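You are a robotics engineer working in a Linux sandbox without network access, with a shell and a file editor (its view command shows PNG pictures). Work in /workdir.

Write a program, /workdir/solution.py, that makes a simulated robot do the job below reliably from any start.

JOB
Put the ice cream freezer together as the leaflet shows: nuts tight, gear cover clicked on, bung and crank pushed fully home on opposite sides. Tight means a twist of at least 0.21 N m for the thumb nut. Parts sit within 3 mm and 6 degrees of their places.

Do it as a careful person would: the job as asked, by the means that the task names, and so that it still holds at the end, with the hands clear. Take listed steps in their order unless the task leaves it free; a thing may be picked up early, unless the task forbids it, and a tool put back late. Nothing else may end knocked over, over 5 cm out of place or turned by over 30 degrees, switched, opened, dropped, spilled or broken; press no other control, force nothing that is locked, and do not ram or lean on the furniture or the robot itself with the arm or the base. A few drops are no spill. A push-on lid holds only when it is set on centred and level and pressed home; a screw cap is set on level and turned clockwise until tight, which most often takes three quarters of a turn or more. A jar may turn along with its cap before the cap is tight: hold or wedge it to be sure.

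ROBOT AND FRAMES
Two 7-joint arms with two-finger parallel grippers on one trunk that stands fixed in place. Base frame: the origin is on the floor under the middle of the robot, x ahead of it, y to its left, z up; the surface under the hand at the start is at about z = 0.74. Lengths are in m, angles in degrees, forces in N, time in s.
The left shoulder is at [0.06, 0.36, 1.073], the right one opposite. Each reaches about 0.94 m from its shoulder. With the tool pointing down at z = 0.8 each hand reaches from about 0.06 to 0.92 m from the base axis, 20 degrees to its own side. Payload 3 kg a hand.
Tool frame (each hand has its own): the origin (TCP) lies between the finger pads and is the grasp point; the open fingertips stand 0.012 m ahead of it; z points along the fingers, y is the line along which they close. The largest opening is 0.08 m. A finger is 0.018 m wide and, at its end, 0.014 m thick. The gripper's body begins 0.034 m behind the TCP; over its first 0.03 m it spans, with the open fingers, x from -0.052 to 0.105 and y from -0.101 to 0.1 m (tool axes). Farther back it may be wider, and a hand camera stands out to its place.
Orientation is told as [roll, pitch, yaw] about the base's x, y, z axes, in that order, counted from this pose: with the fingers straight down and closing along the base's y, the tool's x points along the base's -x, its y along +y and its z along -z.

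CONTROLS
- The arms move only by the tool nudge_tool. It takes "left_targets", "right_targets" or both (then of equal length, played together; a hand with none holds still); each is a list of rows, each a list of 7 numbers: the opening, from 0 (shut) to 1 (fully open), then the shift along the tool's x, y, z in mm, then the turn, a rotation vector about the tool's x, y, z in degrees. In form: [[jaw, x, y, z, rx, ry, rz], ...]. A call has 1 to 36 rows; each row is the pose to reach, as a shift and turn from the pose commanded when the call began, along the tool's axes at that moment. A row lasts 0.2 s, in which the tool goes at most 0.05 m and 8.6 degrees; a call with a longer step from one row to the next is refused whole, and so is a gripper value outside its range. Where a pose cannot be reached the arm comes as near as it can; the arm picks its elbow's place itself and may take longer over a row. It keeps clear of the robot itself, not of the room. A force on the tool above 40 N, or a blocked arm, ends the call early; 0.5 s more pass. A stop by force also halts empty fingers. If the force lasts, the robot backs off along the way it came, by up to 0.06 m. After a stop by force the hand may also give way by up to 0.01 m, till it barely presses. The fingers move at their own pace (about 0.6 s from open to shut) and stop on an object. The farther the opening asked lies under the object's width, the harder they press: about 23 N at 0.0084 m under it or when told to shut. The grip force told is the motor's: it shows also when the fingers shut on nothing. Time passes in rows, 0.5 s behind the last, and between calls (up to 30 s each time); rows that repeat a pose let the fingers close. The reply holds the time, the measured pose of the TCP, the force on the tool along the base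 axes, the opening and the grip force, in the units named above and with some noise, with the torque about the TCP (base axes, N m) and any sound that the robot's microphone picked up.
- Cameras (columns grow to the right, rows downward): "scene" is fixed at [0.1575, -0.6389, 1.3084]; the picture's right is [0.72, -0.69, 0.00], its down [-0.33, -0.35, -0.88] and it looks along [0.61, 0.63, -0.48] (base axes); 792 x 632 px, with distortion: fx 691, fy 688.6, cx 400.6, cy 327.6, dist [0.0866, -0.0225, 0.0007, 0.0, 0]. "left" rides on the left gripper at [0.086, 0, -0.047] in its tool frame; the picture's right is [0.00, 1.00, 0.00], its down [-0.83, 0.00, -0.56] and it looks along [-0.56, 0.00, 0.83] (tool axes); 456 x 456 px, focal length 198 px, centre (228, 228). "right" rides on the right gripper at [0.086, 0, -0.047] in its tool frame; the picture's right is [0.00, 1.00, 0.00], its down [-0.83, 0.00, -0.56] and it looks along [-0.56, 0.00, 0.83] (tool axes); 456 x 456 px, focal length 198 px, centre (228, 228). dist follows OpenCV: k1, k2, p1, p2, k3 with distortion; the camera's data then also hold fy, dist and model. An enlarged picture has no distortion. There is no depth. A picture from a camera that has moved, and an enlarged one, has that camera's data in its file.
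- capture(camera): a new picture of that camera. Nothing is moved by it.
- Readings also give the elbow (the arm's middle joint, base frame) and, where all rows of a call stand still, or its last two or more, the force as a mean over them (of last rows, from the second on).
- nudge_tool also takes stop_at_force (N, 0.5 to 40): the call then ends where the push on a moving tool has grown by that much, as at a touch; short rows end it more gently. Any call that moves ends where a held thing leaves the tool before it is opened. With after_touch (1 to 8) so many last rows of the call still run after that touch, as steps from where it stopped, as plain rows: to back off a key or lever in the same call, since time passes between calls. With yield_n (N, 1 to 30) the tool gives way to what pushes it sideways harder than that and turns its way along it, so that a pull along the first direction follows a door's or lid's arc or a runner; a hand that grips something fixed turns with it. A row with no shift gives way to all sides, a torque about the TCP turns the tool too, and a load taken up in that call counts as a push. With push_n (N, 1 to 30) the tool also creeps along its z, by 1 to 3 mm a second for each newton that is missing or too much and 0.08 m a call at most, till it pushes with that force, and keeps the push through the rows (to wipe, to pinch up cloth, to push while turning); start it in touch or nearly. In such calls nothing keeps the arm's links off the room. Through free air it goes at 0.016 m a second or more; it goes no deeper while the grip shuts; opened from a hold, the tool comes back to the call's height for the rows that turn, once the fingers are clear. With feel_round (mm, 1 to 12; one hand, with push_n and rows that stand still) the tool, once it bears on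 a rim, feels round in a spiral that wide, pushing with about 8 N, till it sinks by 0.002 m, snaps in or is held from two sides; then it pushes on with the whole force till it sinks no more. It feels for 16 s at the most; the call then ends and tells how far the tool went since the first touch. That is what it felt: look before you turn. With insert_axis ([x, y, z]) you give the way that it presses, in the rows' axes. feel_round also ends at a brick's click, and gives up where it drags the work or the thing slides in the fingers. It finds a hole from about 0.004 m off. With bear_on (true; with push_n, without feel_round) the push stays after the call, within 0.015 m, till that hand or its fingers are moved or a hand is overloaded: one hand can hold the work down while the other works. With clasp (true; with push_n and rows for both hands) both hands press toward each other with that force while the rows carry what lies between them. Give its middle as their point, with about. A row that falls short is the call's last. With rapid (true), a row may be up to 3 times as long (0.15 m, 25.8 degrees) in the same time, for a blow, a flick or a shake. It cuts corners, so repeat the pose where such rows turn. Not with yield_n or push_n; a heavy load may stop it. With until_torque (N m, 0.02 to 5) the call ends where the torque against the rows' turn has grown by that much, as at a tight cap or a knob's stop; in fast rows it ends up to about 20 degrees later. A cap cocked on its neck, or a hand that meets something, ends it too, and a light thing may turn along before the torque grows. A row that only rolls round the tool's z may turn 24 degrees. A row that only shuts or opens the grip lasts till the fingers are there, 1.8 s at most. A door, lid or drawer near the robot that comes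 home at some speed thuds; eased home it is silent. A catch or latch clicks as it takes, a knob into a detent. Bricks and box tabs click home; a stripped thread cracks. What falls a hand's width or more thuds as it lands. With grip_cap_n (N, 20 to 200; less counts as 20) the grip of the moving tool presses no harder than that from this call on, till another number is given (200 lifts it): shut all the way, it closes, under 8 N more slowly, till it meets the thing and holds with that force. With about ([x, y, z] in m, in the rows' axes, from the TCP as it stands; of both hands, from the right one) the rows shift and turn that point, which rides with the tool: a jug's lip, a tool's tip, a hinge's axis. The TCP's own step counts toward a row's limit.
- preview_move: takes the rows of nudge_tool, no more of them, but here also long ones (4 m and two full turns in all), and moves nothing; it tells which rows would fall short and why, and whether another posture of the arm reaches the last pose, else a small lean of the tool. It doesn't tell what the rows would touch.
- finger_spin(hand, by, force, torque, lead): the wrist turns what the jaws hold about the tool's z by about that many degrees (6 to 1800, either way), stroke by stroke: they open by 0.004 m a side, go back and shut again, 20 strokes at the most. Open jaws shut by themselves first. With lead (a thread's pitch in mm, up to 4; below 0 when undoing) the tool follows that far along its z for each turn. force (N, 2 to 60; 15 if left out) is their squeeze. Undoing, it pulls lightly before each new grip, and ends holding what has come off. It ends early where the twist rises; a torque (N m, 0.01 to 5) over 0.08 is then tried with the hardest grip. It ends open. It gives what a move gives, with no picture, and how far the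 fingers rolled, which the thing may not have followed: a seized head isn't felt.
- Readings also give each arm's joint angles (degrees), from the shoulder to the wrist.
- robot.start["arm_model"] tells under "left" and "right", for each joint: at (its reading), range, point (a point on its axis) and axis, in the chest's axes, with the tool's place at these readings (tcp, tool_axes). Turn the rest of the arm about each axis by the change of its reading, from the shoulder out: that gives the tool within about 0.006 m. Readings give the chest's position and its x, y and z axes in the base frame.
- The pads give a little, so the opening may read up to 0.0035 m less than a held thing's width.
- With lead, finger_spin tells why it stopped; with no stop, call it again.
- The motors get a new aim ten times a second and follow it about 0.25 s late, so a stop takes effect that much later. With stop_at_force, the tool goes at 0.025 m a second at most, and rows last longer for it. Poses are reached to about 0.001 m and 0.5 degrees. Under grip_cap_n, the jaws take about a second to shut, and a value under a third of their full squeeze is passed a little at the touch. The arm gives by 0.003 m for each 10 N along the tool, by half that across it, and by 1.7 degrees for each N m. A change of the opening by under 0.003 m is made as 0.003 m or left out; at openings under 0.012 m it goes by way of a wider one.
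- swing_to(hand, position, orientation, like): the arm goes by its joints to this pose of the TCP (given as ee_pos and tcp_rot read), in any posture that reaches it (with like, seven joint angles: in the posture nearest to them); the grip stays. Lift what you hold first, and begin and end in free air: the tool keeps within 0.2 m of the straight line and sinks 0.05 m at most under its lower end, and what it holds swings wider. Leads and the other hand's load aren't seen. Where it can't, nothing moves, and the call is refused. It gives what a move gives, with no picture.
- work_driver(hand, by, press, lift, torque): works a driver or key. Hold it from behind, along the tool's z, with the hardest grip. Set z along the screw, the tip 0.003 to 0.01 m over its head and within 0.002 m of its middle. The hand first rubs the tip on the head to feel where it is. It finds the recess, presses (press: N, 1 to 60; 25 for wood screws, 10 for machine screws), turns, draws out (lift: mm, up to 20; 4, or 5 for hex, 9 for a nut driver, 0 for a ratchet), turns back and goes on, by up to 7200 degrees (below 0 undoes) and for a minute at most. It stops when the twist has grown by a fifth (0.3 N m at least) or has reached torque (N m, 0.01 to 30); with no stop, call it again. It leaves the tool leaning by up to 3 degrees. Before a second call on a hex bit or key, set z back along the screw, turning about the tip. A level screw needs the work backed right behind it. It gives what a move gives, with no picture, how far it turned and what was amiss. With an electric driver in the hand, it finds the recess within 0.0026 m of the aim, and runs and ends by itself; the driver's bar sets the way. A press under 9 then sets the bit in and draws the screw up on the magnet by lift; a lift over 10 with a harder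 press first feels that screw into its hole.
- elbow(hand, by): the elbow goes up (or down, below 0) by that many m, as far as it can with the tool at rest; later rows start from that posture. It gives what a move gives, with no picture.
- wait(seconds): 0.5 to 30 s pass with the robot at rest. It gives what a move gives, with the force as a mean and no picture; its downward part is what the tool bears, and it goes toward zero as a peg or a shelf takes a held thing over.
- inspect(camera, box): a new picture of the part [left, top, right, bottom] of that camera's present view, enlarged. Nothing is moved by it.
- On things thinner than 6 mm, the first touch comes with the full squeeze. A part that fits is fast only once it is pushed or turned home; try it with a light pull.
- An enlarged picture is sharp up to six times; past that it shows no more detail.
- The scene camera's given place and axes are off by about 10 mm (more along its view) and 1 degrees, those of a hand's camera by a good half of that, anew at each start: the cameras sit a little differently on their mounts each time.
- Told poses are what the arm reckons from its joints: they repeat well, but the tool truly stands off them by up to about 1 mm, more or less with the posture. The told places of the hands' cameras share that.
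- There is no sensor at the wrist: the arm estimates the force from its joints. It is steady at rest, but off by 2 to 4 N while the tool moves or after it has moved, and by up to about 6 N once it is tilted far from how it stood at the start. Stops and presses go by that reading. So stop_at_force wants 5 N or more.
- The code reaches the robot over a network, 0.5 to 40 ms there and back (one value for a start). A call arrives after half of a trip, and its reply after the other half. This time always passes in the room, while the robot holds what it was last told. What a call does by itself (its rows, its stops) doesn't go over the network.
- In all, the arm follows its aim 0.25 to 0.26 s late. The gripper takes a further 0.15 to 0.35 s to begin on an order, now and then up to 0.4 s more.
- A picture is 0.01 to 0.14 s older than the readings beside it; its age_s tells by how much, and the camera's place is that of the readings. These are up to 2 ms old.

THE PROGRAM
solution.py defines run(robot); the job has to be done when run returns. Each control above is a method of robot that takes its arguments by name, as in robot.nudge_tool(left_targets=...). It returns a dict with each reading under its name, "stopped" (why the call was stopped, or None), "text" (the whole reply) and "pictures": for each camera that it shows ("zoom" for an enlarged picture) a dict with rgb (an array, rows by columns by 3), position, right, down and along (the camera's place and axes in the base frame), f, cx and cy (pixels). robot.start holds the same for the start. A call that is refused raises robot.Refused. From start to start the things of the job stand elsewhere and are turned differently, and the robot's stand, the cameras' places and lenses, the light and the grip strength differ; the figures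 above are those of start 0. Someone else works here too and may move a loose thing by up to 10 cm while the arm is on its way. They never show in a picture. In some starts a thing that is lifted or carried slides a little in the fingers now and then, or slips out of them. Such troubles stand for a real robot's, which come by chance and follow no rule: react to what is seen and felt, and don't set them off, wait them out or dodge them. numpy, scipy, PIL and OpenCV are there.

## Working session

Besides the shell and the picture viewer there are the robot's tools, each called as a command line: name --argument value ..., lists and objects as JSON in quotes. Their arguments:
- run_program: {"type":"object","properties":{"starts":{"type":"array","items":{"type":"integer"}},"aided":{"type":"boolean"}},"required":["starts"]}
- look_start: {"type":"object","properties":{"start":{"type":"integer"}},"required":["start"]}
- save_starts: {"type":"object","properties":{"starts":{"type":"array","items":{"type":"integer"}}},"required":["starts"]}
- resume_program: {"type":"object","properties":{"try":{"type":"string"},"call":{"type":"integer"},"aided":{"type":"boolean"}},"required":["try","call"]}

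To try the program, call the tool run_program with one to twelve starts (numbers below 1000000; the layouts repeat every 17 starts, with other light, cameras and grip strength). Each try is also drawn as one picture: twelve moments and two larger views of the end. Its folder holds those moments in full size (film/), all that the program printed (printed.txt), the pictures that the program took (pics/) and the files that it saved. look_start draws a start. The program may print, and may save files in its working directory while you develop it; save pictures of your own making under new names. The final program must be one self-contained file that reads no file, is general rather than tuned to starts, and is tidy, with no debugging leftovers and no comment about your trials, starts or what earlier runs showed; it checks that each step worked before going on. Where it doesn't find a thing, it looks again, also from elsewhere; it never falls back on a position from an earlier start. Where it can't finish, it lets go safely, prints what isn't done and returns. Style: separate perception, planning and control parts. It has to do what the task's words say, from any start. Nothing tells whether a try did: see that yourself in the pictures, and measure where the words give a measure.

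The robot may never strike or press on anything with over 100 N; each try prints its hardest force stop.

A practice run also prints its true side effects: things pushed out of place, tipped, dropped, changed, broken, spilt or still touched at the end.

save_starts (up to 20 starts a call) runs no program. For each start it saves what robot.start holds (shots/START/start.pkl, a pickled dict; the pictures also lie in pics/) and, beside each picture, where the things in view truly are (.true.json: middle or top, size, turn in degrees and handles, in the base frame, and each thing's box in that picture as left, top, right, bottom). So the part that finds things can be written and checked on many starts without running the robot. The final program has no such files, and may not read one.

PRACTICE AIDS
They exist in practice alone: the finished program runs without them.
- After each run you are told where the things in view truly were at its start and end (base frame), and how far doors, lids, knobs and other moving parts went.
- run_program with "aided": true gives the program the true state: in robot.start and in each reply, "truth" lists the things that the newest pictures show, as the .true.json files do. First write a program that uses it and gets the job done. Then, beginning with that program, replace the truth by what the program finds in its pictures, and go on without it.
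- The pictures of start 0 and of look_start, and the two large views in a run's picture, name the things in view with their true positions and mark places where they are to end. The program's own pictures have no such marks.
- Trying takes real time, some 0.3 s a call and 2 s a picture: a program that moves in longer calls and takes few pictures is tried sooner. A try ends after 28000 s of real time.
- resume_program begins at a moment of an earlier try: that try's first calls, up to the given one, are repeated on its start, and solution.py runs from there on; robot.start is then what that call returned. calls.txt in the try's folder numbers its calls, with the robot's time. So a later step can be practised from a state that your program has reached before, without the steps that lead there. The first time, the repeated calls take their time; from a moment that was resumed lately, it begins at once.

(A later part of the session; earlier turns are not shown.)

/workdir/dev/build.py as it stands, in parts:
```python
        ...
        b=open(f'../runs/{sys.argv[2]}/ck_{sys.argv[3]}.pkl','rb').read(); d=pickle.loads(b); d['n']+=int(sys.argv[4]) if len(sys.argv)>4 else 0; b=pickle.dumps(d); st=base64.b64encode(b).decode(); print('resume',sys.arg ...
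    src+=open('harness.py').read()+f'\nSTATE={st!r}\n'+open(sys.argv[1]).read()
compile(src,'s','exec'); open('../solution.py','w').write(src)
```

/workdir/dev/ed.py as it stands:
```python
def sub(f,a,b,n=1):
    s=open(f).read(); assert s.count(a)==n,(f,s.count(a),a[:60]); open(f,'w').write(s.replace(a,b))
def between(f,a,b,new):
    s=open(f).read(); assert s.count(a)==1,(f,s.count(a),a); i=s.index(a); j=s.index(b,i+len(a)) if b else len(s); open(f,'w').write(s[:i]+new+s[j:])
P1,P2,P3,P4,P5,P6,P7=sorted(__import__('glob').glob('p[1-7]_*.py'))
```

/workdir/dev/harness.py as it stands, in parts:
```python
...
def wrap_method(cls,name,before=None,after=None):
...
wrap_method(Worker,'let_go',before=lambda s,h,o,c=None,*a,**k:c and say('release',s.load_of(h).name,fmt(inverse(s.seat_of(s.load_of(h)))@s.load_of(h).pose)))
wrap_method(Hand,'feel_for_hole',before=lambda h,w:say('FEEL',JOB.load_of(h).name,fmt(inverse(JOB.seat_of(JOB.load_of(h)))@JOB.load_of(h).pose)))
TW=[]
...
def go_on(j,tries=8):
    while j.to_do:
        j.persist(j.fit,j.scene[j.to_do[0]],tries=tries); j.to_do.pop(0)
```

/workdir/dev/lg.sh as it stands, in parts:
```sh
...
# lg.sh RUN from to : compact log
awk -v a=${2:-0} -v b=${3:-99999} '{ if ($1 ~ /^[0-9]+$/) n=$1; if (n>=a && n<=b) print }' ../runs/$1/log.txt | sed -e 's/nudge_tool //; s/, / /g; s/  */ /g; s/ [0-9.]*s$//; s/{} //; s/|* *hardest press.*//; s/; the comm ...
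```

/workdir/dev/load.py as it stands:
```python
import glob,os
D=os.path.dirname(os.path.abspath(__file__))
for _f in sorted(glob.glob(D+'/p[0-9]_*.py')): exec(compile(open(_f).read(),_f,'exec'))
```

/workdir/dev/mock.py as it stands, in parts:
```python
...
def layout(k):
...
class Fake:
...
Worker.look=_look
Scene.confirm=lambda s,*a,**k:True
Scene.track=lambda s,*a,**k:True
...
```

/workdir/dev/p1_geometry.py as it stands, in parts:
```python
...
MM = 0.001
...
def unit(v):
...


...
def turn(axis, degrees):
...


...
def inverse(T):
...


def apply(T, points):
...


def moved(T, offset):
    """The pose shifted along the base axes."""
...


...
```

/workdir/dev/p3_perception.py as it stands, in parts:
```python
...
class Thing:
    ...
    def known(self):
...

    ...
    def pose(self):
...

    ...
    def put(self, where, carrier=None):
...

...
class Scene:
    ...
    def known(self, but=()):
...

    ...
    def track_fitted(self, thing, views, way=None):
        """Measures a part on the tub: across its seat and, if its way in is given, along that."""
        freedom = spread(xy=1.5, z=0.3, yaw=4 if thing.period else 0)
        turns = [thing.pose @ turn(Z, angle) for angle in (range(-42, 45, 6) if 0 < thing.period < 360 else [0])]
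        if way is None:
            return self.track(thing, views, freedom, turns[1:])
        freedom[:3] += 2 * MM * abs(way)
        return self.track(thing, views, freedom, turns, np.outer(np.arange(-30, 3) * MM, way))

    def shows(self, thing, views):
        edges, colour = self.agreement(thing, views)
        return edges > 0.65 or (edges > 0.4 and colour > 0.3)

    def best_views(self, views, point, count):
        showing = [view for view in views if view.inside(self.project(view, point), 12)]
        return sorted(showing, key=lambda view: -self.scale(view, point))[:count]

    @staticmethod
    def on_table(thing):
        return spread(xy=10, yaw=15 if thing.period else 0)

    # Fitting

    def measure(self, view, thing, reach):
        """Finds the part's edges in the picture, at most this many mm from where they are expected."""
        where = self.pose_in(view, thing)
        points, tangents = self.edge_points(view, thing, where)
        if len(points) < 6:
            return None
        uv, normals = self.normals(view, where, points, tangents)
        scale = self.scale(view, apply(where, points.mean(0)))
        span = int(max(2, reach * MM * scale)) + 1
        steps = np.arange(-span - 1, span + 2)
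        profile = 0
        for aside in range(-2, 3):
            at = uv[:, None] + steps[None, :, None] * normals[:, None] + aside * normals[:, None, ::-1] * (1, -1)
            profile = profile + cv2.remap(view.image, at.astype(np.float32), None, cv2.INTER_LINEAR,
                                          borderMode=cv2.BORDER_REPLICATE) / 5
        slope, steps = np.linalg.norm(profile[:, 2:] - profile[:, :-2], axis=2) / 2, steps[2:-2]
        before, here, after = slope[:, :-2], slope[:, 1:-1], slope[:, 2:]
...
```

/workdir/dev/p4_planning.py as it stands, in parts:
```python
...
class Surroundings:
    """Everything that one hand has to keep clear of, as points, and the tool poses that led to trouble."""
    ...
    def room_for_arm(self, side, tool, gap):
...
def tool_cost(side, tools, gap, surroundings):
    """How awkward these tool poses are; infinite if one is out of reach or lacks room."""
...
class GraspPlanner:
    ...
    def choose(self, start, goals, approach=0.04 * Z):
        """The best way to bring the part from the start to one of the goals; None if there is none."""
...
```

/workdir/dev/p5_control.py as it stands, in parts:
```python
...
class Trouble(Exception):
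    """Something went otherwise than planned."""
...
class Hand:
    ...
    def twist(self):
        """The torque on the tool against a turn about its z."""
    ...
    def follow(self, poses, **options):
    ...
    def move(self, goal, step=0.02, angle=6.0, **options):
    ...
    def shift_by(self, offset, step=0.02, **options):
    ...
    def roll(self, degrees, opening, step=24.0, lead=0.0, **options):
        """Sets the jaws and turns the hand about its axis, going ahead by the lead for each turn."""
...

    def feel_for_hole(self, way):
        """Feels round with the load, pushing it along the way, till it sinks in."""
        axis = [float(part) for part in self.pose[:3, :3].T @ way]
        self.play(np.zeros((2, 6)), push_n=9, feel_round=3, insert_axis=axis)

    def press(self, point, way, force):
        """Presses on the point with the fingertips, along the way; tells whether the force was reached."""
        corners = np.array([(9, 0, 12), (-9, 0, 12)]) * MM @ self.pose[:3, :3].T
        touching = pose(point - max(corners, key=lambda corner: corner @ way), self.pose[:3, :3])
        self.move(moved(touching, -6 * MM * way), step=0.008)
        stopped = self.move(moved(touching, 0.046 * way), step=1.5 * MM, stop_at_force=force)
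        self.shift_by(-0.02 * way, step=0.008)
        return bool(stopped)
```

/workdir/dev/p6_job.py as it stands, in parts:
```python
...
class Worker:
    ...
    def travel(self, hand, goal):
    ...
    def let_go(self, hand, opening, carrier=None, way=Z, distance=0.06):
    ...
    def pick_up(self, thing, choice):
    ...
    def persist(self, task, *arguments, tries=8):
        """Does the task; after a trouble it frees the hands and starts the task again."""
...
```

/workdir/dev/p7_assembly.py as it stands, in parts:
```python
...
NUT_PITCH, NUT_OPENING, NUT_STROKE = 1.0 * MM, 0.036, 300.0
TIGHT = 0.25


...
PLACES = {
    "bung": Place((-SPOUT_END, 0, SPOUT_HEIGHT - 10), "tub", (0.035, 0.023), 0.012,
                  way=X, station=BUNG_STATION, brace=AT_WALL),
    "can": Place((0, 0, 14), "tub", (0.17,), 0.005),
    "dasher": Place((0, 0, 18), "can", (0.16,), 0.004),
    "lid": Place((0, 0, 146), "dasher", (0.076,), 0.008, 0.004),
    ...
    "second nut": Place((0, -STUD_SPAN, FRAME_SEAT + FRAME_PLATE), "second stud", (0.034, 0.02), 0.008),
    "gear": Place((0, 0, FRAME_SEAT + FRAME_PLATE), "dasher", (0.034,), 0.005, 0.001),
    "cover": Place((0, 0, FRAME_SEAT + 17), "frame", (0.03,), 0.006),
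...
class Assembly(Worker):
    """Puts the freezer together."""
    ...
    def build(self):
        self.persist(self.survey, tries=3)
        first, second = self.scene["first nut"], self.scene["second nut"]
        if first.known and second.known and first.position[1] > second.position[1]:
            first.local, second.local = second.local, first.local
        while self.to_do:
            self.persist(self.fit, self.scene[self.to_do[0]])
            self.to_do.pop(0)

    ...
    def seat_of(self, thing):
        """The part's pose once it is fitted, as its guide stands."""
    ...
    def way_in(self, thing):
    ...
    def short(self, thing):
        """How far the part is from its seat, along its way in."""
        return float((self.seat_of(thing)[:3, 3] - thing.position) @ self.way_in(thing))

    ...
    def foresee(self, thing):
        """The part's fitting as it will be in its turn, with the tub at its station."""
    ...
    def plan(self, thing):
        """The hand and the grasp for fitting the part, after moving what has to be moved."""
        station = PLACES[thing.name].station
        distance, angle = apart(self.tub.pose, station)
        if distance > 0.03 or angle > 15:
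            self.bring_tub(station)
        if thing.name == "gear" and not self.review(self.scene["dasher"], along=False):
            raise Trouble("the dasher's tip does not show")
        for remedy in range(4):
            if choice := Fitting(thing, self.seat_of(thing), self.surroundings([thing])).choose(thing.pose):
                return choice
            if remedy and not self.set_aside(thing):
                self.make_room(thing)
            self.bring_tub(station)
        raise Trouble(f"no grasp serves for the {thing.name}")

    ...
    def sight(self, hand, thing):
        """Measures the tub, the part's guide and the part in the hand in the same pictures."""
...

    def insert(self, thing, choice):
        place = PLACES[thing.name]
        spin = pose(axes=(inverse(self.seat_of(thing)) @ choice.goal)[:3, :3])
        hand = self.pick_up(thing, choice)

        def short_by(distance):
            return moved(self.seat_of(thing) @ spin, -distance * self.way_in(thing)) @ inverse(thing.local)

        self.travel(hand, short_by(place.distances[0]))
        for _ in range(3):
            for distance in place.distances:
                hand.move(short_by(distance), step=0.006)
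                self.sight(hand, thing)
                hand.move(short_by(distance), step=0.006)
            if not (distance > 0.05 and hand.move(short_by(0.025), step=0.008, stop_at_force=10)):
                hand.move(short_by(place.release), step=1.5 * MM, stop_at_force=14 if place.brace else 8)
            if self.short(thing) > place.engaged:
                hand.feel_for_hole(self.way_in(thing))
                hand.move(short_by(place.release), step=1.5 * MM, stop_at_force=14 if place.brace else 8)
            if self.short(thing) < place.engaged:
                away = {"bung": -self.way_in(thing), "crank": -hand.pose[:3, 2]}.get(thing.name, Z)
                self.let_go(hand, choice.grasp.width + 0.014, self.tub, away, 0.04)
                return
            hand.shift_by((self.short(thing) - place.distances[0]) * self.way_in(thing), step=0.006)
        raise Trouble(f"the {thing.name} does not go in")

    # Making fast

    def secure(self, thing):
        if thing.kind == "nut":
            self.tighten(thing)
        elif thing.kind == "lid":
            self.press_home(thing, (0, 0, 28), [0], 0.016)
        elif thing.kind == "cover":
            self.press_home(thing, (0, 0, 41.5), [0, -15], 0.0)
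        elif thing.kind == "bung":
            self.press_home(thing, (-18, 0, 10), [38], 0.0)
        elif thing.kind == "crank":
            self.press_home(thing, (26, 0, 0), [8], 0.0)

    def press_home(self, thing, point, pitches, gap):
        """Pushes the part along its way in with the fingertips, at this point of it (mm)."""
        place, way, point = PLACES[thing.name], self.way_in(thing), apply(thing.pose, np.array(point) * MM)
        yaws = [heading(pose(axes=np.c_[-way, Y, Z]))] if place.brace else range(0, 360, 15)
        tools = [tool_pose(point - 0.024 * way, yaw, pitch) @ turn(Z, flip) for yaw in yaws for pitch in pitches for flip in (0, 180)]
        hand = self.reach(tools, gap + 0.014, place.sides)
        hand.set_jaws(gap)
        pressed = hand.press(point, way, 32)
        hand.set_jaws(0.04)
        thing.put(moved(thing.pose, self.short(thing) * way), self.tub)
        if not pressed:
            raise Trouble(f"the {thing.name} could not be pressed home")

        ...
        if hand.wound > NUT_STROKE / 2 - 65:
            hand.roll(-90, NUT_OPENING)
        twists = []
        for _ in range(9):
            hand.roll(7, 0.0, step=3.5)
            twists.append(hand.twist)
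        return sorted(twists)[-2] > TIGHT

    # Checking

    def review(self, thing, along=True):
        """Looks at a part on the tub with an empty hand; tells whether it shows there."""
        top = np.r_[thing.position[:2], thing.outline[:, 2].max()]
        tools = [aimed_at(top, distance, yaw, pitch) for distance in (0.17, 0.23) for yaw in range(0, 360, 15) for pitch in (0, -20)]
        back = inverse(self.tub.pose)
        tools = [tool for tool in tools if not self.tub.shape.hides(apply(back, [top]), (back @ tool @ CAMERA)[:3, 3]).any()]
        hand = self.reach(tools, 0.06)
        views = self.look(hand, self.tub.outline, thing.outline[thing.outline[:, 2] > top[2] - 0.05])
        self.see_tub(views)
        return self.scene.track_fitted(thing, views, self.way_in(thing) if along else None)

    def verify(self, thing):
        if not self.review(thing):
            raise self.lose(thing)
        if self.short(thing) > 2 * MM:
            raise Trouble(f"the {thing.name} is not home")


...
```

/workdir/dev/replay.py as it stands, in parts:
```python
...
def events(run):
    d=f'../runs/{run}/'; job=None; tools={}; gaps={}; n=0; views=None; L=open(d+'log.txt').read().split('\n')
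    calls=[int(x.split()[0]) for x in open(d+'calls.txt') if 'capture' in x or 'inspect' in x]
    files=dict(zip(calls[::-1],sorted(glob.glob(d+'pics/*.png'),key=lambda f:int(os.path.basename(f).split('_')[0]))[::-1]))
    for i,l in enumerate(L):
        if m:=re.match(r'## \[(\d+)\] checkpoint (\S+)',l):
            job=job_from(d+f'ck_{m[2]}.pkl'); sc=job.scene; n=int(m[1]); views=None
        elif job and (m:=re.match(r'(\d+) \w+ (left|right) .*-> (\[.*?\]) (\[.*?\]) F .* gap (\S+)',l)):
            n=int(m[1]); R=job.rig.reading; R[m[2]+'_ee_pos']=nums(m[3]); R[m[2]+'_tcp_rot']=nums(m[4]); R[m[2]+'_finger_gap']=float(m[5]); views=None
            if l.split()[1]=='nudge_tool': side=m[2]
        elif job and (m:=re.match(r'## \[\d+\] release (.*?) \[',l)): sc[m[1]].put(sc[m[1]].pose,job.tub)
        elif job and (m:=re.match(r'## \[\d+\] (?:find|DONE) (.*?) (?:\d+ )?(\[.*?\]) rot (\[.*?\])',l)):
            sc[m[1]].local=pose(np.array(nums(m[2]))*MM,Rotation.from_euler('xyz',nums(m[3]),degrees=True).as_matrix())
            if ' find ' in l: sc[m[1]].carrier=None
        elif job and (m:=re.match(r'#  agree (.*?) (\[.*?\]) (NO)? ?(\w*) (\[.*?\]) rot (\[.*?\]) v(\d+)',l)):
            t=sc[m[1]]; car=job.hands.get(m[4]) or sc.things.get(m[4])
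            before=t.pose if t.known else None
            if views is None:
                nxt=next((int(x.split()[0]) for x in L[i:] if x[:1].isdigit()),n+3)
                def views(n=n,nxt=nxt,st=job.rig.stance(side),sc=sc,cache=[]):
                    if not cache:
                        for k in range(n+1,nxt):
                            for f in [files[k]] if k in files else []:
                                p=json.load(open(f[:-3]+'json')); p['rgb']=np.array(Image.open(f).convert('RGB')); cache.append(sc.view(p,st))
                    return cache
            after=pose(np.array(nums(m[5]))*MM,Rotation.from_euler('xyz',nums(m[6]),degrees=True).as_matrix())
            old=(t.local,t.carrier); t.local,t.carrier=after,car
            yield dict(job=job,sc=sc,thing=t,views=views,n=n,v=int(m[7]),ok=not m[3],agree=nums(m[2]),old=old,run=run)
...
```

```bash
cd /workdir/runs; for r in 031_start37 031_start38 031_start39 031_start42; do grep -B2 -A3 "FEEL" $r/log.txt | grep -v "^#  " | sed -e 's/nudge_tool //; s/, / /g; s/  */ /g; s/hardest press.*//; s/stops so far.*//; s/{.push_n[^}]*}/FEEL/' | cut -c1-330; echo; done | head -60
```

```text
380 left 1 [0.0 -2.2 -0.1 0.8 -0.1 -0.2 -0.0] {} -> [0.6722 0.053 0.9853] [-0.3 -0.7 -44.2] F [-0.4 1.8 -2.2] gap 0.0186 27 t 610.6 1.0s
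381 left 23 [0.0 0.3 0.5 33.8 -0.1 0.4 -0.0] {'stop_at_force': 8} -> [0.6728 0.0533 0.9721] [-0.3 -0.6 -44.2] F [-1.2 1.4 -0.6] gap 0.0186 26 t 613.7 stopped in row 13 (left hand): FORCE; the commanded pose now lies on the row's line as far along as the tool got 3.7s
## [381] FEEL gear [ 0.3 -0.2 21.6] rot [-0.3 0.1 -0. ]
382 left 2 [0.0 0.0 0.0 0.0 0.0 0.0 0.0] FEEL -> [0.6727 0.0538 0.9511] [-0.1 -0.4 -44.1] F [0.2 1.7 -0.5] gap 0.0186 27 t 617.0 stopped in row 2 (left hand): it sank and bears again or is held from two sides the left tool went since the first touch: [0.0003 0.0001 -0.0208] 6.8s
383 left 1 [0.0 -0.3 -0.6 -0.4 0.1 0.1 0.1] {'stop_at_force': 8} -> [0.6727 0.0538 0.9511] [-0.1 -0.4 -44.1] F [0.3 1.7 -0.5] gap 0.0186 27 t 617.8 1.5s
## [383] release gear [0.6 0.3 0.6] rot [-0.1 -0.1 0.1]

230 right 1 [0.0 -0.3 0.2 -0.1 -0.1 0.3 0.2] {} -> [0.7443 -0.0178 0.9626] [0.0 0.6 135.4] F [0.7 -0.2 -1.5] gap 0.0254 32 t 349.6 1.3s
231 right 16 [0.0 0.5 0.5 23.3 0.0 -0.2 0.2] {'stop_at_force': 8} -> [0.7441 -0.018 0.9511] [-0.1 0.6 134.9] F [-1.2 0.5 -2.3] gap 0.0254 32 t 352.4 stopped in row 12 (right hand): FORCE; the commanded pose now lies on the row's line as far along as the tool got 6.0s
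## [231] FEEL first nut [-0.2 -0.7 8.8] rot [ -0.2 -0. -165.3]
232 right 2 [0.0 0.0 0.0 0.0 0.0 0.0 0.0] FEEL -> [0.7459 -0.0275 0.9469] [0.1 0.8 133.7] F [10.3 2.3 4.3] gap 0.0254 32 t 363.1 the right tool went since the first touch: [0.0014 -0.0091 -0.0042] 37.4s
233 right 8 [0.0 -7.4 -5.1 7.5 0.1 -0.4 -1.5] {'stop_at_force': 8} -> [0.7459 -0.0275 0.9469] [0.0 0.6 133.7] F [2.1 0.5 -1.8] gap 0.0254 32 t 364.4 stopped in row 4 (right hand): FORCE; the commanded pose now lies on the row's line as far along as the tool got 3.3s
## [233] release first nut [5.4 7.2 4.6] rot [ -0.2 0.1 -166.5]

100 left 1 [0.0 0.9 -0.5 0.1 -0.5 -0.4 -0.1] {} -> [0.6519 0.2218 0.853] [0.7 39.4 115.0] F [1.2 -2.0 0.2] gap 0.0192 32 t 146.6 1.4s
101 left 17 [0.0 19.0 0.4 16.4 -0.2 0.1 0.1] {'stop_at_force': 14} -> [0.656 0.2163 0.8536] [1.0 39.0 115.5] F [0.7 0.2 -0.1] gap 0.0192 31 t 149.4 stopped in row 12 (left hand): FORCE; the commanded pose now lies on the row's line as far along as the tool got 6.2s
## [101] FEEL bung [-15.6 1.5 1.2] rot [-0.3 0.6 0.6]
102 left 2 [0.0 0.0 0.0 0.0 0.0 0.0 0.0] FEEL -> [0.6607 0.2044 0.8499] [1.3 38.9 115.6] F [0.8 0.4 0.4] gap 0.0192 32 t 155.3 stopped in row 2 (left hand): it sank and bears again or is held from two sides the left tool went since the first touch: [0.0045 -0.0119 -0.0039] 12.6s
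103 left 5 [0.0 5.9 1.2 1.6 0.0 0.6 0.5] {'stop_at_force': 14} -> [0.6613 0.2027 0.8497] [0.8 39.0 115.4] F [-1.1 7.0 -2.7] gap 0.0192 32 t 156.8 3.6s
## [103] release bung [-1. 1.1 -2.8] rot [-0.1 0.6 0.6]
--
248 right 1 [0.0 -0.4 0.1 -0.2 0.2 -0.2 0.0] {} -> [0.7465 -0.0191 0.9622] [0.9 0.4 136.0] F [-0.1 1.7 -1.6] gap 0.0271 32 t 380.2 0.8s
249 right 16 [0.0 0.4 -0.1 23.7 0.2 -0.2 0.0] {'stop_at_force': 8} -> [0.7471 -0.0193 0.9513] [1.0 0.4 136.0] F [-1.2 1.2 2.2] gap 0.0269 32 t 382.5 stopped in row 9 (right hand): FORCE; the commanded pose now lies on the row's line as far along as the tool got 2.7s
## [249] FEEL first nut [-0.4 0.1 9.8] rot [ -0.2 0.3 165. ]
250 right 2 [0.0 0.0 0.0 0.0 0.0 0.0 0.0] FEEL -> [0.7471 -0.0277 0.945] [0.5 0.7 131.4] F [1.8 -6.3 9.1] gap 0.0264 30 t 394.0 the right tool went since the first touch: [0.0002 -0.0082 -0.002] 30.9s
251 right 7 [0.0 -6.4 -5.1 6.4 -0.1 -0.4 -4.6] {'stop_at_force': 8} -> [0.7476 -0.0273 0.9447] [0.4 0.7 131.5] F [0.3 1.5 1.1] gap 0.0264 30 t 395.0 stopped in row 2 (right hand): FORCE; the commanded pose now lies on the row's line as far along as the tool got 2.4s
## [251] release first nut [4.7 6.2 3.2] rot [ -0.4 -0.4 160.5]
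--
420 left 7 [0.0 -0.5 -7.6 -0.8 0.1 -0.1 41.7] {} -> [0.6713 0.0415 0.9858] [0.4 -1.0 -80.4] F [2.2 1.2 -1.8] gap 0.0185 32 t 681.0 
421 left 23 [0.0 0.2 -0.6 34.0 0.2 0.3 -0.0] {'stop_at_force': 8} -> [0.6714 0.0415 0.9746] [0.0 -0.6 -80.2] F [2.6 2.1 3.1] gap 0.0185 32 t 683.6 stopped in row 11 (left hand): FORCE; the commanded pose now lies on the row's line as far along as the tool got 
## [421] FEEL gear [ 0.5 0.2 23.8] rot [ -0.2 0.1 -89.8]
422 left 2 [0.0 0.0 0.0 0.0 0.0 0.0 0.0] FEEL -> [0.6736 0.0474 0.9721] [0.8 -0.6 -80.1] F [2.5 -1.3 0.3] gap 0.0185 32 t 695.8 stopped in row 2 (left hand): it sank and bears again or is held from two sides the left tool went since the first touch: [0.0023 0.0059 -0.0024] | 
423 left 15 [0.0 -5.6 -4.0 20.3 0.6 -0.2 0.3] {'stop_at_force': 8} -> [0.6738 0.0468 0.972] [0.8 -0.6 -80.1] F [2.9 -0.2 1.1] gap 0.0185 32 t 697.3 stopped in row 5 (left hand): FORCE; the commanded pose now lies on the row's line as far along as the tool got 
424 left 3 [0.0 -0.0 0.1 -12.8 0.0 0.0 0.0] {} -> [0.6723 0.0473 0.9847] [0.7 -0.6 -80.1] F [2.8 -1.2 0.0] gap 0.0185 32 t 698.4 
--
428 left 1 [0.0 -0.5 -0.4 -0.3 0.1 -1.0 -0.4] {} -> [0.671 0.0406 0.9854] [-0.1 -1.7 -80.0] F [2.9 1.4 1.0] gap 0.0185 32 t 700.7 
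429 left 24 [0.0 0.9 0.2 34.5 -0.1 0.1 0.1] {'stop_at_force': 8} -> [0.6711 0.0406 0.9748] [0.0 -1.7 -80.0] F [0.2 0.7 0.0] gap 0.0185 32 t 703.6 stopped in row 12 (left hand): FORCE; the commanded pose now lies on the row's line as far along as the tool got 
## [429] FEEL gear [-0. -0.1 24.9] rot [ -0. -0.1 -89.9]
430 left 2 [0.0 0.0 0.0 0.0 0.0 0.0 0.0] FEEL -> [0.6684 0.0406 0.9744] [0.5 -1.9 -81.2] F [3.0 -0.2 9.4] gap 0.0185 31 t 720.7 the left tool went since the first touch: [-0.0029 0.0002 0.0] | 
431 left 16 [0.0 0.2 2.5 23.6 0.4 0.4 -1.1] {'stop_at_force': 8} -> [0.6697 0.0407 0.9745] [0.6 -1.7 -79.9] F [1.1 1.2 1.4] gap 0.0185 32 t 722.2 stopped in row 5 (left hand): FORCE; the commanded pose now lies on the row's line as far along as the tool got 
432 left 2 [0.0 -0.2 0.1 -9.4 0.0 0.0 0.0] {} -> [0.6695 0.0405 0.9835] [0.6 -1.7 -79.9] F [1.2 -0.4 -0.3] gap 0.0185 32 t 723.1 
--
436 left 1 [0.0 0.0 0.2 -0.2 -0.3 0.1 0.0] {} -> [0.6715 0.0413 0.9847] [0.2 -1.4 -79.9] F [0.5 0.4 -0.5] gap 0.0185 32 t 725.2 
437 left 23 [0.0 0.2 -0.6 33.4 0.1 -0.2 0.0] {'stop_at_force': 8} -> [0.6713 0.0409 0.9746] [0.2 -1.3 -79.9] F [2.8 0.5 1.4] gap 0.0185 32 t 727.9 stopped in row 11 (left hand): FORCE; the commanded pose now lies on the row's line as far along as the tool got 
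## [437] FEEL gear [ 0.3 0.1 24.3] rot [ 0.1 0.3 -90. ]
438 left 2 [0.0 0.0 0.0 0.0 0.0 0.0 0.0] FEEL -> [0.6724 0.0476 0.9725] [1.3 -1.8 -79.9] F [3.5 1.2 2.5] gap 0.0185 33 t 740.1 stopped in row 2 (left hand): it sank and bears again or is held from two sides the left tool went since the first touch: [0.0012 0.0068 -0.0018] | 
439 left 15 [0.0 -6.0 -3.0 21.3 1.2 0.2 0.0] {'stop_at_force': 8} -> [0.6735 0.0474 0.972] [1.3 -1.8 -79.8] F [5.2 0.9 0.3] gap 0.0185 32 t 741.8 stopped in row 6 (left hand): FORCE; the commanded pose now lies on the row's line as far along as the tool got 
440 left 3 [0.0 -0.3 0.2 -12.2 0.0 0.0 0.0] {} -> [0.6726 0.0477 0.9841] [0.6 -1.7 -79.7] F [2.1 0.4 0.0] gap 0.0185 31 t 742.9 

254 right 1 [0.0 0.2 -0.5 -1.6 0.0 -0.3 0.3] {} -> [0.744 -0.0223 0.9637] [0.5 -0.4 135.5] F [0.0 -0.7 -2.9] gap 0.0267 45 t 410.9 1.2s
255 right 16 [0.0 0.8 0.2 23.9 0.4 0.2 -0.2] {'stop_at_force': 8} -> [0.7441 -0.0225 0.952] [0.1 -0.4 135.5] F [-0.2 -0.2 -2.4] gap 0.0267 45 t 413.9 stopped in row 12 (right hand): FORCE; the commanded pose now lies on the row's line as far along as the tool got 4.2s
## [255] FEEL first nut [-0.3 -0.5 9.2] rot [ 0.2 0. 179.8]
256 right 2 [0.0 0.0 0.0 0.0 0.0 0.0 0.0] FEEL -> [0.7448 -0.0225 0.9477] [0.1 0.1 131.3] F [2.4 4.3 -1.4] gap 0.0254 45 t 421.2 stopped in row 2 (right hand): it sank and bears again or is held from two sides the right tool went since the first touch: [0.0008 -0.0001 -0.0044] 20.5s
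257 right 6 [0.0 0.0 0.8 7.9 0.0 -0.3 -4.4] {'stop_at_force': 8} -> [0.7449 -0.0227 0.9476] [-0.1 0.1 132.7] F [4.4 2.0 -1.9] gap 0.0254 45 t 422.8 stopped in row 5 (right hand): FORCE; the commanded pose now lies on the row's line as far along as the tool got 4.8s
## [257] release first nut [-0.8 0.3 4.8] rot [ -0.3 -0.2 177. ]
```

```bash
cd /workdir/dev; python3 - <<'E'
from ed import *
sub(P3,"freedom, turns[1:])","freedom, turns)")
sub(P3,"edges > 0.65 or (edges > 0.4 and colour > 0.3)","edges > 0.65 or (edges > 0.5 and colour > 0.3)")
between(P5,"    def feel_for_hole","    def press(",'''    def stir(self, way, radius):
        """Pushes lightly along the way and circles once, so that the load drops into its hole."""
        across = radius * unit(np.cross(way, X + 2 * Y + 3 * Z))
        circle = [apply(turn(way, angle), across) for angle in range(0, 400, 24)]
        self.follow([moved(self.pose, 2.2 * MM * way + offset) for offset in [0, *circle, 0]])

''')
sub(P7,'"dasher", (0.034,), 0.005, 0.001)','"dasher", (0.064,), 0.005, 0.001)')
sub(P7,'''        if thing.name == "gear" and not self.review(self.scene["dasher"], along=False):
            raise Trouble("the dasher's tip does not show")
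''','')
sub(P7,"def review(self, thing, along=True):","def review(self, thing):")
sub(P7,"self.way_in(thing) if along else None)","self.way_in(thing))")
sub(P7,'''        while self.to_do:
            self.persist(''','''        while self.to_do:
            self.rig.clicks = 0
            self.persist(''')
between(P7,"    def insert(self","    # Making fast",'''    def aim(self, thing, spin, distance):
        """The tool pose that holds the part this far short of its seat."""
        return moved(self.seat_of(thing) @ spin, -distance * self.way_in(thing)) @ inverse(thing.local)

    def line_up(self, hand, thing, spin):
        for distance in PLACES[thing.name].distances:
            hand.move(self.aim(thing, spin, distance), step=0.006)
            self.sight(hand, thing)
            hand.move(self.aim(thing, spin, distance), step=0.006)

    def push_in(self, hand, thing, spin):
        """Pushes the part toward its seat, stirring it where it catches; tells whether it went in."""
        place = PLACES[thing.name]
        if self.short(thing) > 0.05:
            hand.move(self.aim(thing, spin, 0.028), step=0.008, stop_at_force=10)
        for radius in (0, 1.3 * MM, 2.4 * MM):
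            if radius:
                hand.stir(self.way_in(thing), radius)
            hand.move(self.aim(thing, spin, place.release), step=1.5 * MM, stop_at_force=PUSH)
            if self.short(thing) < place.engaged:
                return True
        return False

    def back_out(self, hand, thing):
        hand.shift_by(min(self.short(thing) - PLACES[thing.name].distances[0], 0) * self.way_in(thing), step=0.006)

    def insert(self, thing, choice):
        spin = pose(axes=(inverse(self.seat_of(thing)) @ choice.goal)[:3, :3])
        hand = self.pick_up(thing, choice)
        self.travel(hand, self.aim(thing, spin, PLACES[thing.name].distances[0]))
        for _ in range(3):
            self.line_up(hand, thing, spin)
            if self.push_in(hand, thing, spin):
                away = {"bung": -self.way_in(thing), "crank": -hand.pose[:3, 2]}.get(thing.name, Z)
                self.let_go(hand, choice.grasp.width + 0.014, self.tub, away, 0.04)
                return
            self.back_out(hand, thing)
        raise Trouble(f"the {thing.name} does not go in")

''')
sub(P7,"TIGHT = 0.25\n","TIGHT, PUSH, PRESS = 0.25, 15.0, 32.0\n")
sub(P7,"hand.press(point, way, 32)","hand.press(point, way, PRESS)")
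sub(P7,'''(0, 0, 41.5), [0, -15], 0.0)
''','''(0, 0, 41.5), [0, -15], 0.0)
            if not self.rig.clicks:
                raise Trouble("the cover did not click")
''')
between(P7,"    @staticmethod\n    def holds_fast","    # Checking",'''    @staticmethod
    def holds_fast(hand):
        """Turns on slowly; tells whether the nut stands still, its corners forcing the jaws apart under a tight twist."""
        if hand.wound > NUT_STROKE / 2 - 65:
            hand.roll(-90, NUT_OPENING)
        twists, gaps = [], []
        for _ in range(10):
            hand.roll(7, 0.0, step=3.5)
            twists.append(hand.twist)
            gaps.append(hand.gap)
            if gaps[-1] > min(gaps) + 0.9 * MM and sum(twist > TIGHT for twist in twists) > 1:
                return True
        return False

''')
sub(P7,"self.short(thing) > 2 * MM","self.short(thing) > 2.5 * MM")
sub('harness.py',"wrap_method(Hand,'feel_for_hole',before=lambda h,w:","wrap_method(Hand,'stir',before=lambda h,w,r:")
sub('harness.py',"        j.persist(j.fit,","        j.rig.clicks=0; j.persist(j.fit,")
sub('mock.py',"[] if s.gap","[] if s.gap",0)
E
export OMP_NUM_THREADS=1; (python3 mock.py 0 1 2 3 4 5 6 7 > /tmp/o1 2>&1 &  python3 mock.py 8 9 10 11 12 13 14 15 16 > /tmp/o2 2>&1; wait); cat /tmp/o1 /tmp/o2 | cut -c1-330
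```

```text
layout 0/0: FAIL Trouble('the first nut is not where it should be') ['<lambda>:88', 'fit:113', 'secure:317', 'tighten:360'] calls 227 rows 1335 pics 62 33s
    first/l (down 610,-140) second/r (down 570,200) tub/l bung/l tub/l can/l dasher/l lid/l frame/r first/r !!the first nut is not where it should be [fit>tighten]
layout 1/0: FAIL Trouble('the first nut is not where it should be') ['<lambda>:88', 'fit:113', 'secure:317', 'tighten:360'] calls 224 rows 1274 pics 62 30s
    first/l (down 590,-140) second/l (down 590,279) tub/l bung/l tub/l can/l dasher/l lid/l frame/r first/r !!the first nut is not where it should be [fit>tighten]
layout 2/0: FAIL Trouble('no grasp serves for the bung') ['build:102', '<lambda>:88', 'fit:108', 'plan:238'] calls 59 rows 219 pics 14 44s
    first/l (down 610,-120) tub/l can/l (down 770,300) can/l (down 770,300) can/l (down 770,300) !!no grasp serves for the bung [fit>plan]
layout 3/0: FAIL Trouble('the first nut is not where it should be') ['<lambda>:88', 'fit:113', 'secure:317', 'tighten:360'] calls 238 rows 1330 pics 65 30s
    bung/l (down 570,216) first/l (down 630,-140) second/l (down 590,-120) tub/l bung/l tub/l can/l dasher/l lid/l frame/r first/r !!the first nut is not where it should be [fit>tighten]
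layout 4/0: FAIL Trouble('the first nut is not where it should be') ['<lambda>:88', 'fit:113', 'secure:317', 'tighten:360'] calls 225 rows 1281 pics 62 29s
    first/l (down 610,-120) second/l (down 590,300) tub/l bung/l tub/l can/l dasher/l lid/l frame/r first/r !!the first nut is not where it should be [fit>tighten]
layout 5/0: FAIL Trouble('the first nut is not where it should be') ['<lambda>:88', 'fit:113', 'secure:317', 'tighten:360'] calls 237 rows 1316 pics 65 30s
    bung/l (down 672,256) first/l (down 610,-120) second/l (down 610,240) tub/l bung/l tub/l can/l dasher/l lid/l frame/r first/r !!the first nut is not where it should be [fit>tighten]
layout 6/0: FAIL Trouble('the first nut is not where it should be') ['<lambda>:88', 'fit:113', 'secure:317', 'tighten:360'] calls 238 rows 1331 pics 65 37s
    first/r (down 710,-180) second/l (down 610,220) tub/l lid/l (down 690,300) bung/l tub/l can/l dasher/l lid/l frame/r first/r !!the first nut is not where it should be [fit>tighten]
layout 7/0: FAIL Trouble('the first nut is not where it should be') ['<lambda>:88', 'fit:113', 'secure:317', 'tighten:360'] calls 213 rows 1216 pics 59 24s
    first/l (down 610,-120) tub/l bung/l tub/l can/l dasher/l lid/l frame/r first/r !!the first nut is not where it should be [fit>tighten]
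layout 8/0: FAIL Trouble('the first nut is not where it should be') ['<lambda>:88', 'fit:113', 'secure:317', 'tighten:360'] calls 225 rows 1301 pics 62 36s
    first/r (down 670,-160) second/l (down 690,379) tub/l bung/l tub/l can/l dasher/l lid/l frame/r first/r !!the first nut is not where it should be [fit>tighten]
layout 9/0: FAIL Trouble('the first nut is not where it should be') ['<lambda>:88', 'fit:113', 'secure:317', 'tighten:360'] calls 236 rows 1334 pics 65 39s
    first/l (down 590,-120) can/l (down 750,440) second/l (down 610,220) tub/l bung/l tub/l can/l dasher/l lid/l frame/r first/r !!the first nut is not where it should be [fit>tighten]
layout 10/0: FAIL Trouble('the first nut is not where it should be') ['<lambda>:88', 'fit:113', 'secure:317', 'tighten:360'] calls 250 rows 1381 pics 68 41s
    bung/l (down 569,236) first/l (down 590,-120) second/l (down 610,240) tub/l second/l (down 630,259) bung/l tub/l can/l dasher/l lid/l frame/r first/r !!the first nut is not where it should be [fit>tighten]
layout 11/0: FAIL Trouble('no grasp serves for the bung') ['build:102', '<lambda>:88', 'fit:108', 'plan:238'] calls 59 rows 222 pics 14 69s
    first/l (down 610,-160) tub/l lid/l (down 650,360) lid/l (down 670,360) lid/l (down 670,360) !!no grasp serves for the bung [fit>plan]
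layout 12/0: FAIL Trouble('no grasp serves for the bung') ['build:102', '<lambda>:88', 'fit:108', 'plan:238'] calls 71 rows 248 pics 17 49s
    first/l (down 590,-100) second/l (down 590,220) tub/l can/l (down 790,279) can/l (down 790,279) can/l (down 790,279) !!no grasp serves for the bung [fit>plan]
layout 13/0: FAIL Trouble('the first nut is not where it should be') ['<lambda>:88', 'fit:113', 'secure:317', 'tighten:360'] calls 225 rows 1265 pics 62 33s
    first/l (down 590,-160) second/l (down 630,240) tub/l bung/l tub/l can/l dasher/l lid/l frame/r first/r !!the first nut is not where it should be [fit>tighten]
layout 14/0: FAIL Trouble('the first nut is not where it should be') ['<lambda>:88', 'fit:113', 'secure:317', 'tighten:360'] calls 225 rows 1277 pics 62 29s
    first/l (down 570,-100) second/l (down 630,259) tub/l bung/l tub/l can/l dasher/l lid/l frame/r first/r !!the first nut is not where it should be [fit>tighten]
layout 15/0: FAIL Trouble('the first nut is not where it should be') ['<lambda>:88', 'fit:113', 'secure:317', 'tighten:360'] calls 225 rows 1293 pics 62 29s
    first/l (down 610,-120) second/l (down 630,240) tub/l bung/l tub/l can/l dasher/l lid/l frame/r first/r !!the first nut is not where it should be [fit>tighten]
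layout 16/0: FAIL Trouble('the first nut is not where it should be') ['<lambda>:88', 'fit:113', 'secure:317', 'tighten:360'] calls 224 rows 1269 pics 62 29s
    first/l (down 590,-140) second/l (down 610,220) tub/l bung/l tub/l can/l dasher/l lid/l frame/r first/r !!the first nut is not where it should be [fit>tighten]
```

```bash
cd /workdir/dev; export OMP_NUM_THREADS=1; grep -q "Assembly.holds_fast" mock.py || sed -i 's/^Scene.confirm=lambda/Assembly.holds_fast=staticmethod(lambda h:True)\nScene.confirm=lambda/' mock.py; cat > t9.py <<'E'
import mock,sys; from mock import *
for k in map(int,sys.argv[1:]):
    R=Fake(); J=mock.J=Assembly(R); sc=J.scene
    for n,T in layout(k).items():
        if n in sc.things: sc[n].put(T)
    sc['dasher'].put(sc['dasher'].pose,sc['block'])
    b=sc['bung']; F=J.foresee(b); S=F.planner.surroundings
    print(k,'choose now',F.choose(b.pose) is not None)
    for g in F.planner.grasps:
        print(' goal cost',[round(tool_cost('left',[moved(F.goals[0]@g.tool,s*F.approach) for s in (0,1)],.032,S),2)], 'room',round(S.room_for_arm('left',moved(F.goals[0]@g.tool,F.approach),.032)/MM), 'nearest', sorted((round(Surroundings([(o.shape,o.pose)]).room_for_arm('left',moved(F.goals[0]@g.tool,F.approach),.032)/MM),o.name) for o in sc.known([b,J.tub]) if o.carrier is not J.tub)[:2])
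E
python3 t9.py 0 1 2 3 4 5 6 7 8 9 10 11 12 13 14 15 16
```

```text
0 choose now True
 goal cost [np.float64(1.05)] room 33 nearest [(33, 'can'), (40, 'block')]
 goal cost [np.float64(1.08)] room 33 nearest [(33, 'can'), (40, 'block')]
1 choose now True
 goal cost [np.float64(1.05)] room 19 nearest [(19, 'can'), (40, 'block')]
 goal cost [np.float64(1.08)] room 19 nearest [(19, 'can'), (40, 'block')]
2 choose now False
 goal cost [inf] room 0 nearest [(0, 'can'), (40, 'block')]
 goal cost [inf] room 0 nearest [(0, 'can'), (40, 'block')]
3 choose now False
 goal cost [np.float64(1.05)] room 17 nearest [(17, 'can'), (40, 'block')]
 goal cost [np.float64(1.08)] room 17 nearest [(17, 'can'), (40, 'block')]
4 choose now True
 goal cost [np.float64(1.05)] room 35 nearest [(40, 'block'), (40, 'can')]
 goal cost [np.float64(1.08)] room 35 nearest [(40, 'block'), (40, 'can')]
5 choose now False
 goal cost [np.float64(1.05)] room 35 nearest [(40, 'block'), (40, 'can')]
 goal cost [np.float64(1.08)] room 35 nearest [(40, 'block'), (40, 'can')]
6 choose now False
 goal cost [np.float64(1.05)] room 34 nearest [(34, 'can'), (40, 'block')]
 goal cost [np.float64(1.08)] room 33 nearest [(33, 'can'), (40, 'block')]
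7 choose now True
 goal cost [np.float64(1.05)] room 35 nearest [(36, 'can'), (40, 'block')]
 goal cost [np.float64(1.08)] room 35 nearest [(36, 'can'), (40, 'block')]
8 choose now True
 goal cost [np.float64(1.05)] room 34 nearest [(34, 'can'), (40, 'block')]
 goal cost [np.float64(1.08)] room 34 nearest [(34, 'can'), (40, 'block')]
9 choose now True
 goal cost [np.float64(1.05)] room 17 nearest [(17, 'dasher'), (40, 'block')]
 goal cost [np.float64(1.08)] room 20 nearest [(20, 'dasher'), (40, 'block')]
10 choose now False
 goal cost [np.float64(1.05)] room 21 nearest [(21, 'can'), (40, 'block')]
 goal cost [np.float64(1.08)] room 21 nearest [(21, 'can'), (40, 'block')]
11 choose now False
 goal cost [inf] room 0 nearest [(0, 'can'), (40, 'block')]
 goal cost [inf] room 0 nearest [(0, 'can'), (40, 'block')]
12 choose now False
 goal cost [inf] room 9 nearest [(9, 'can'), (40, 'block')]
 goal cost [inf] room 8 nearest [(8, 'can'), (40, 'block')]
13 choose now True
 goal cost [np.float64(1.05)] room 20 nearest [(20, 'can'), (40, 'block')]
 goal cost [np.float64(1.08)] room 20 nearest [(20, 'can'), (40, 'block')]
14 choose now True
 goal cost [np.float64(1.05)] room 33 nearest [(33, 'can'), (40, 'block')]
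 goal cost [np.float64(1.08)] room 31 nearest [(31, 'can'), (40, 'block')]
15 choose now True
 goal cost [np.float64(1.05)] room 35 nearest [(40, 'block'), (40, 'can')]
 goal cost [np.float64(1.08)] room 35 nearest [(40, 'block'), (40, 'can')]
16 choose now True
 goal cost [np.float64(1.05)] room 35 nearest [(37, 'can'), (40, 'block')]
 goal cost [np.float64(1.08)] room 35 nearest [(37, 'can'), (40, 'block')]
```

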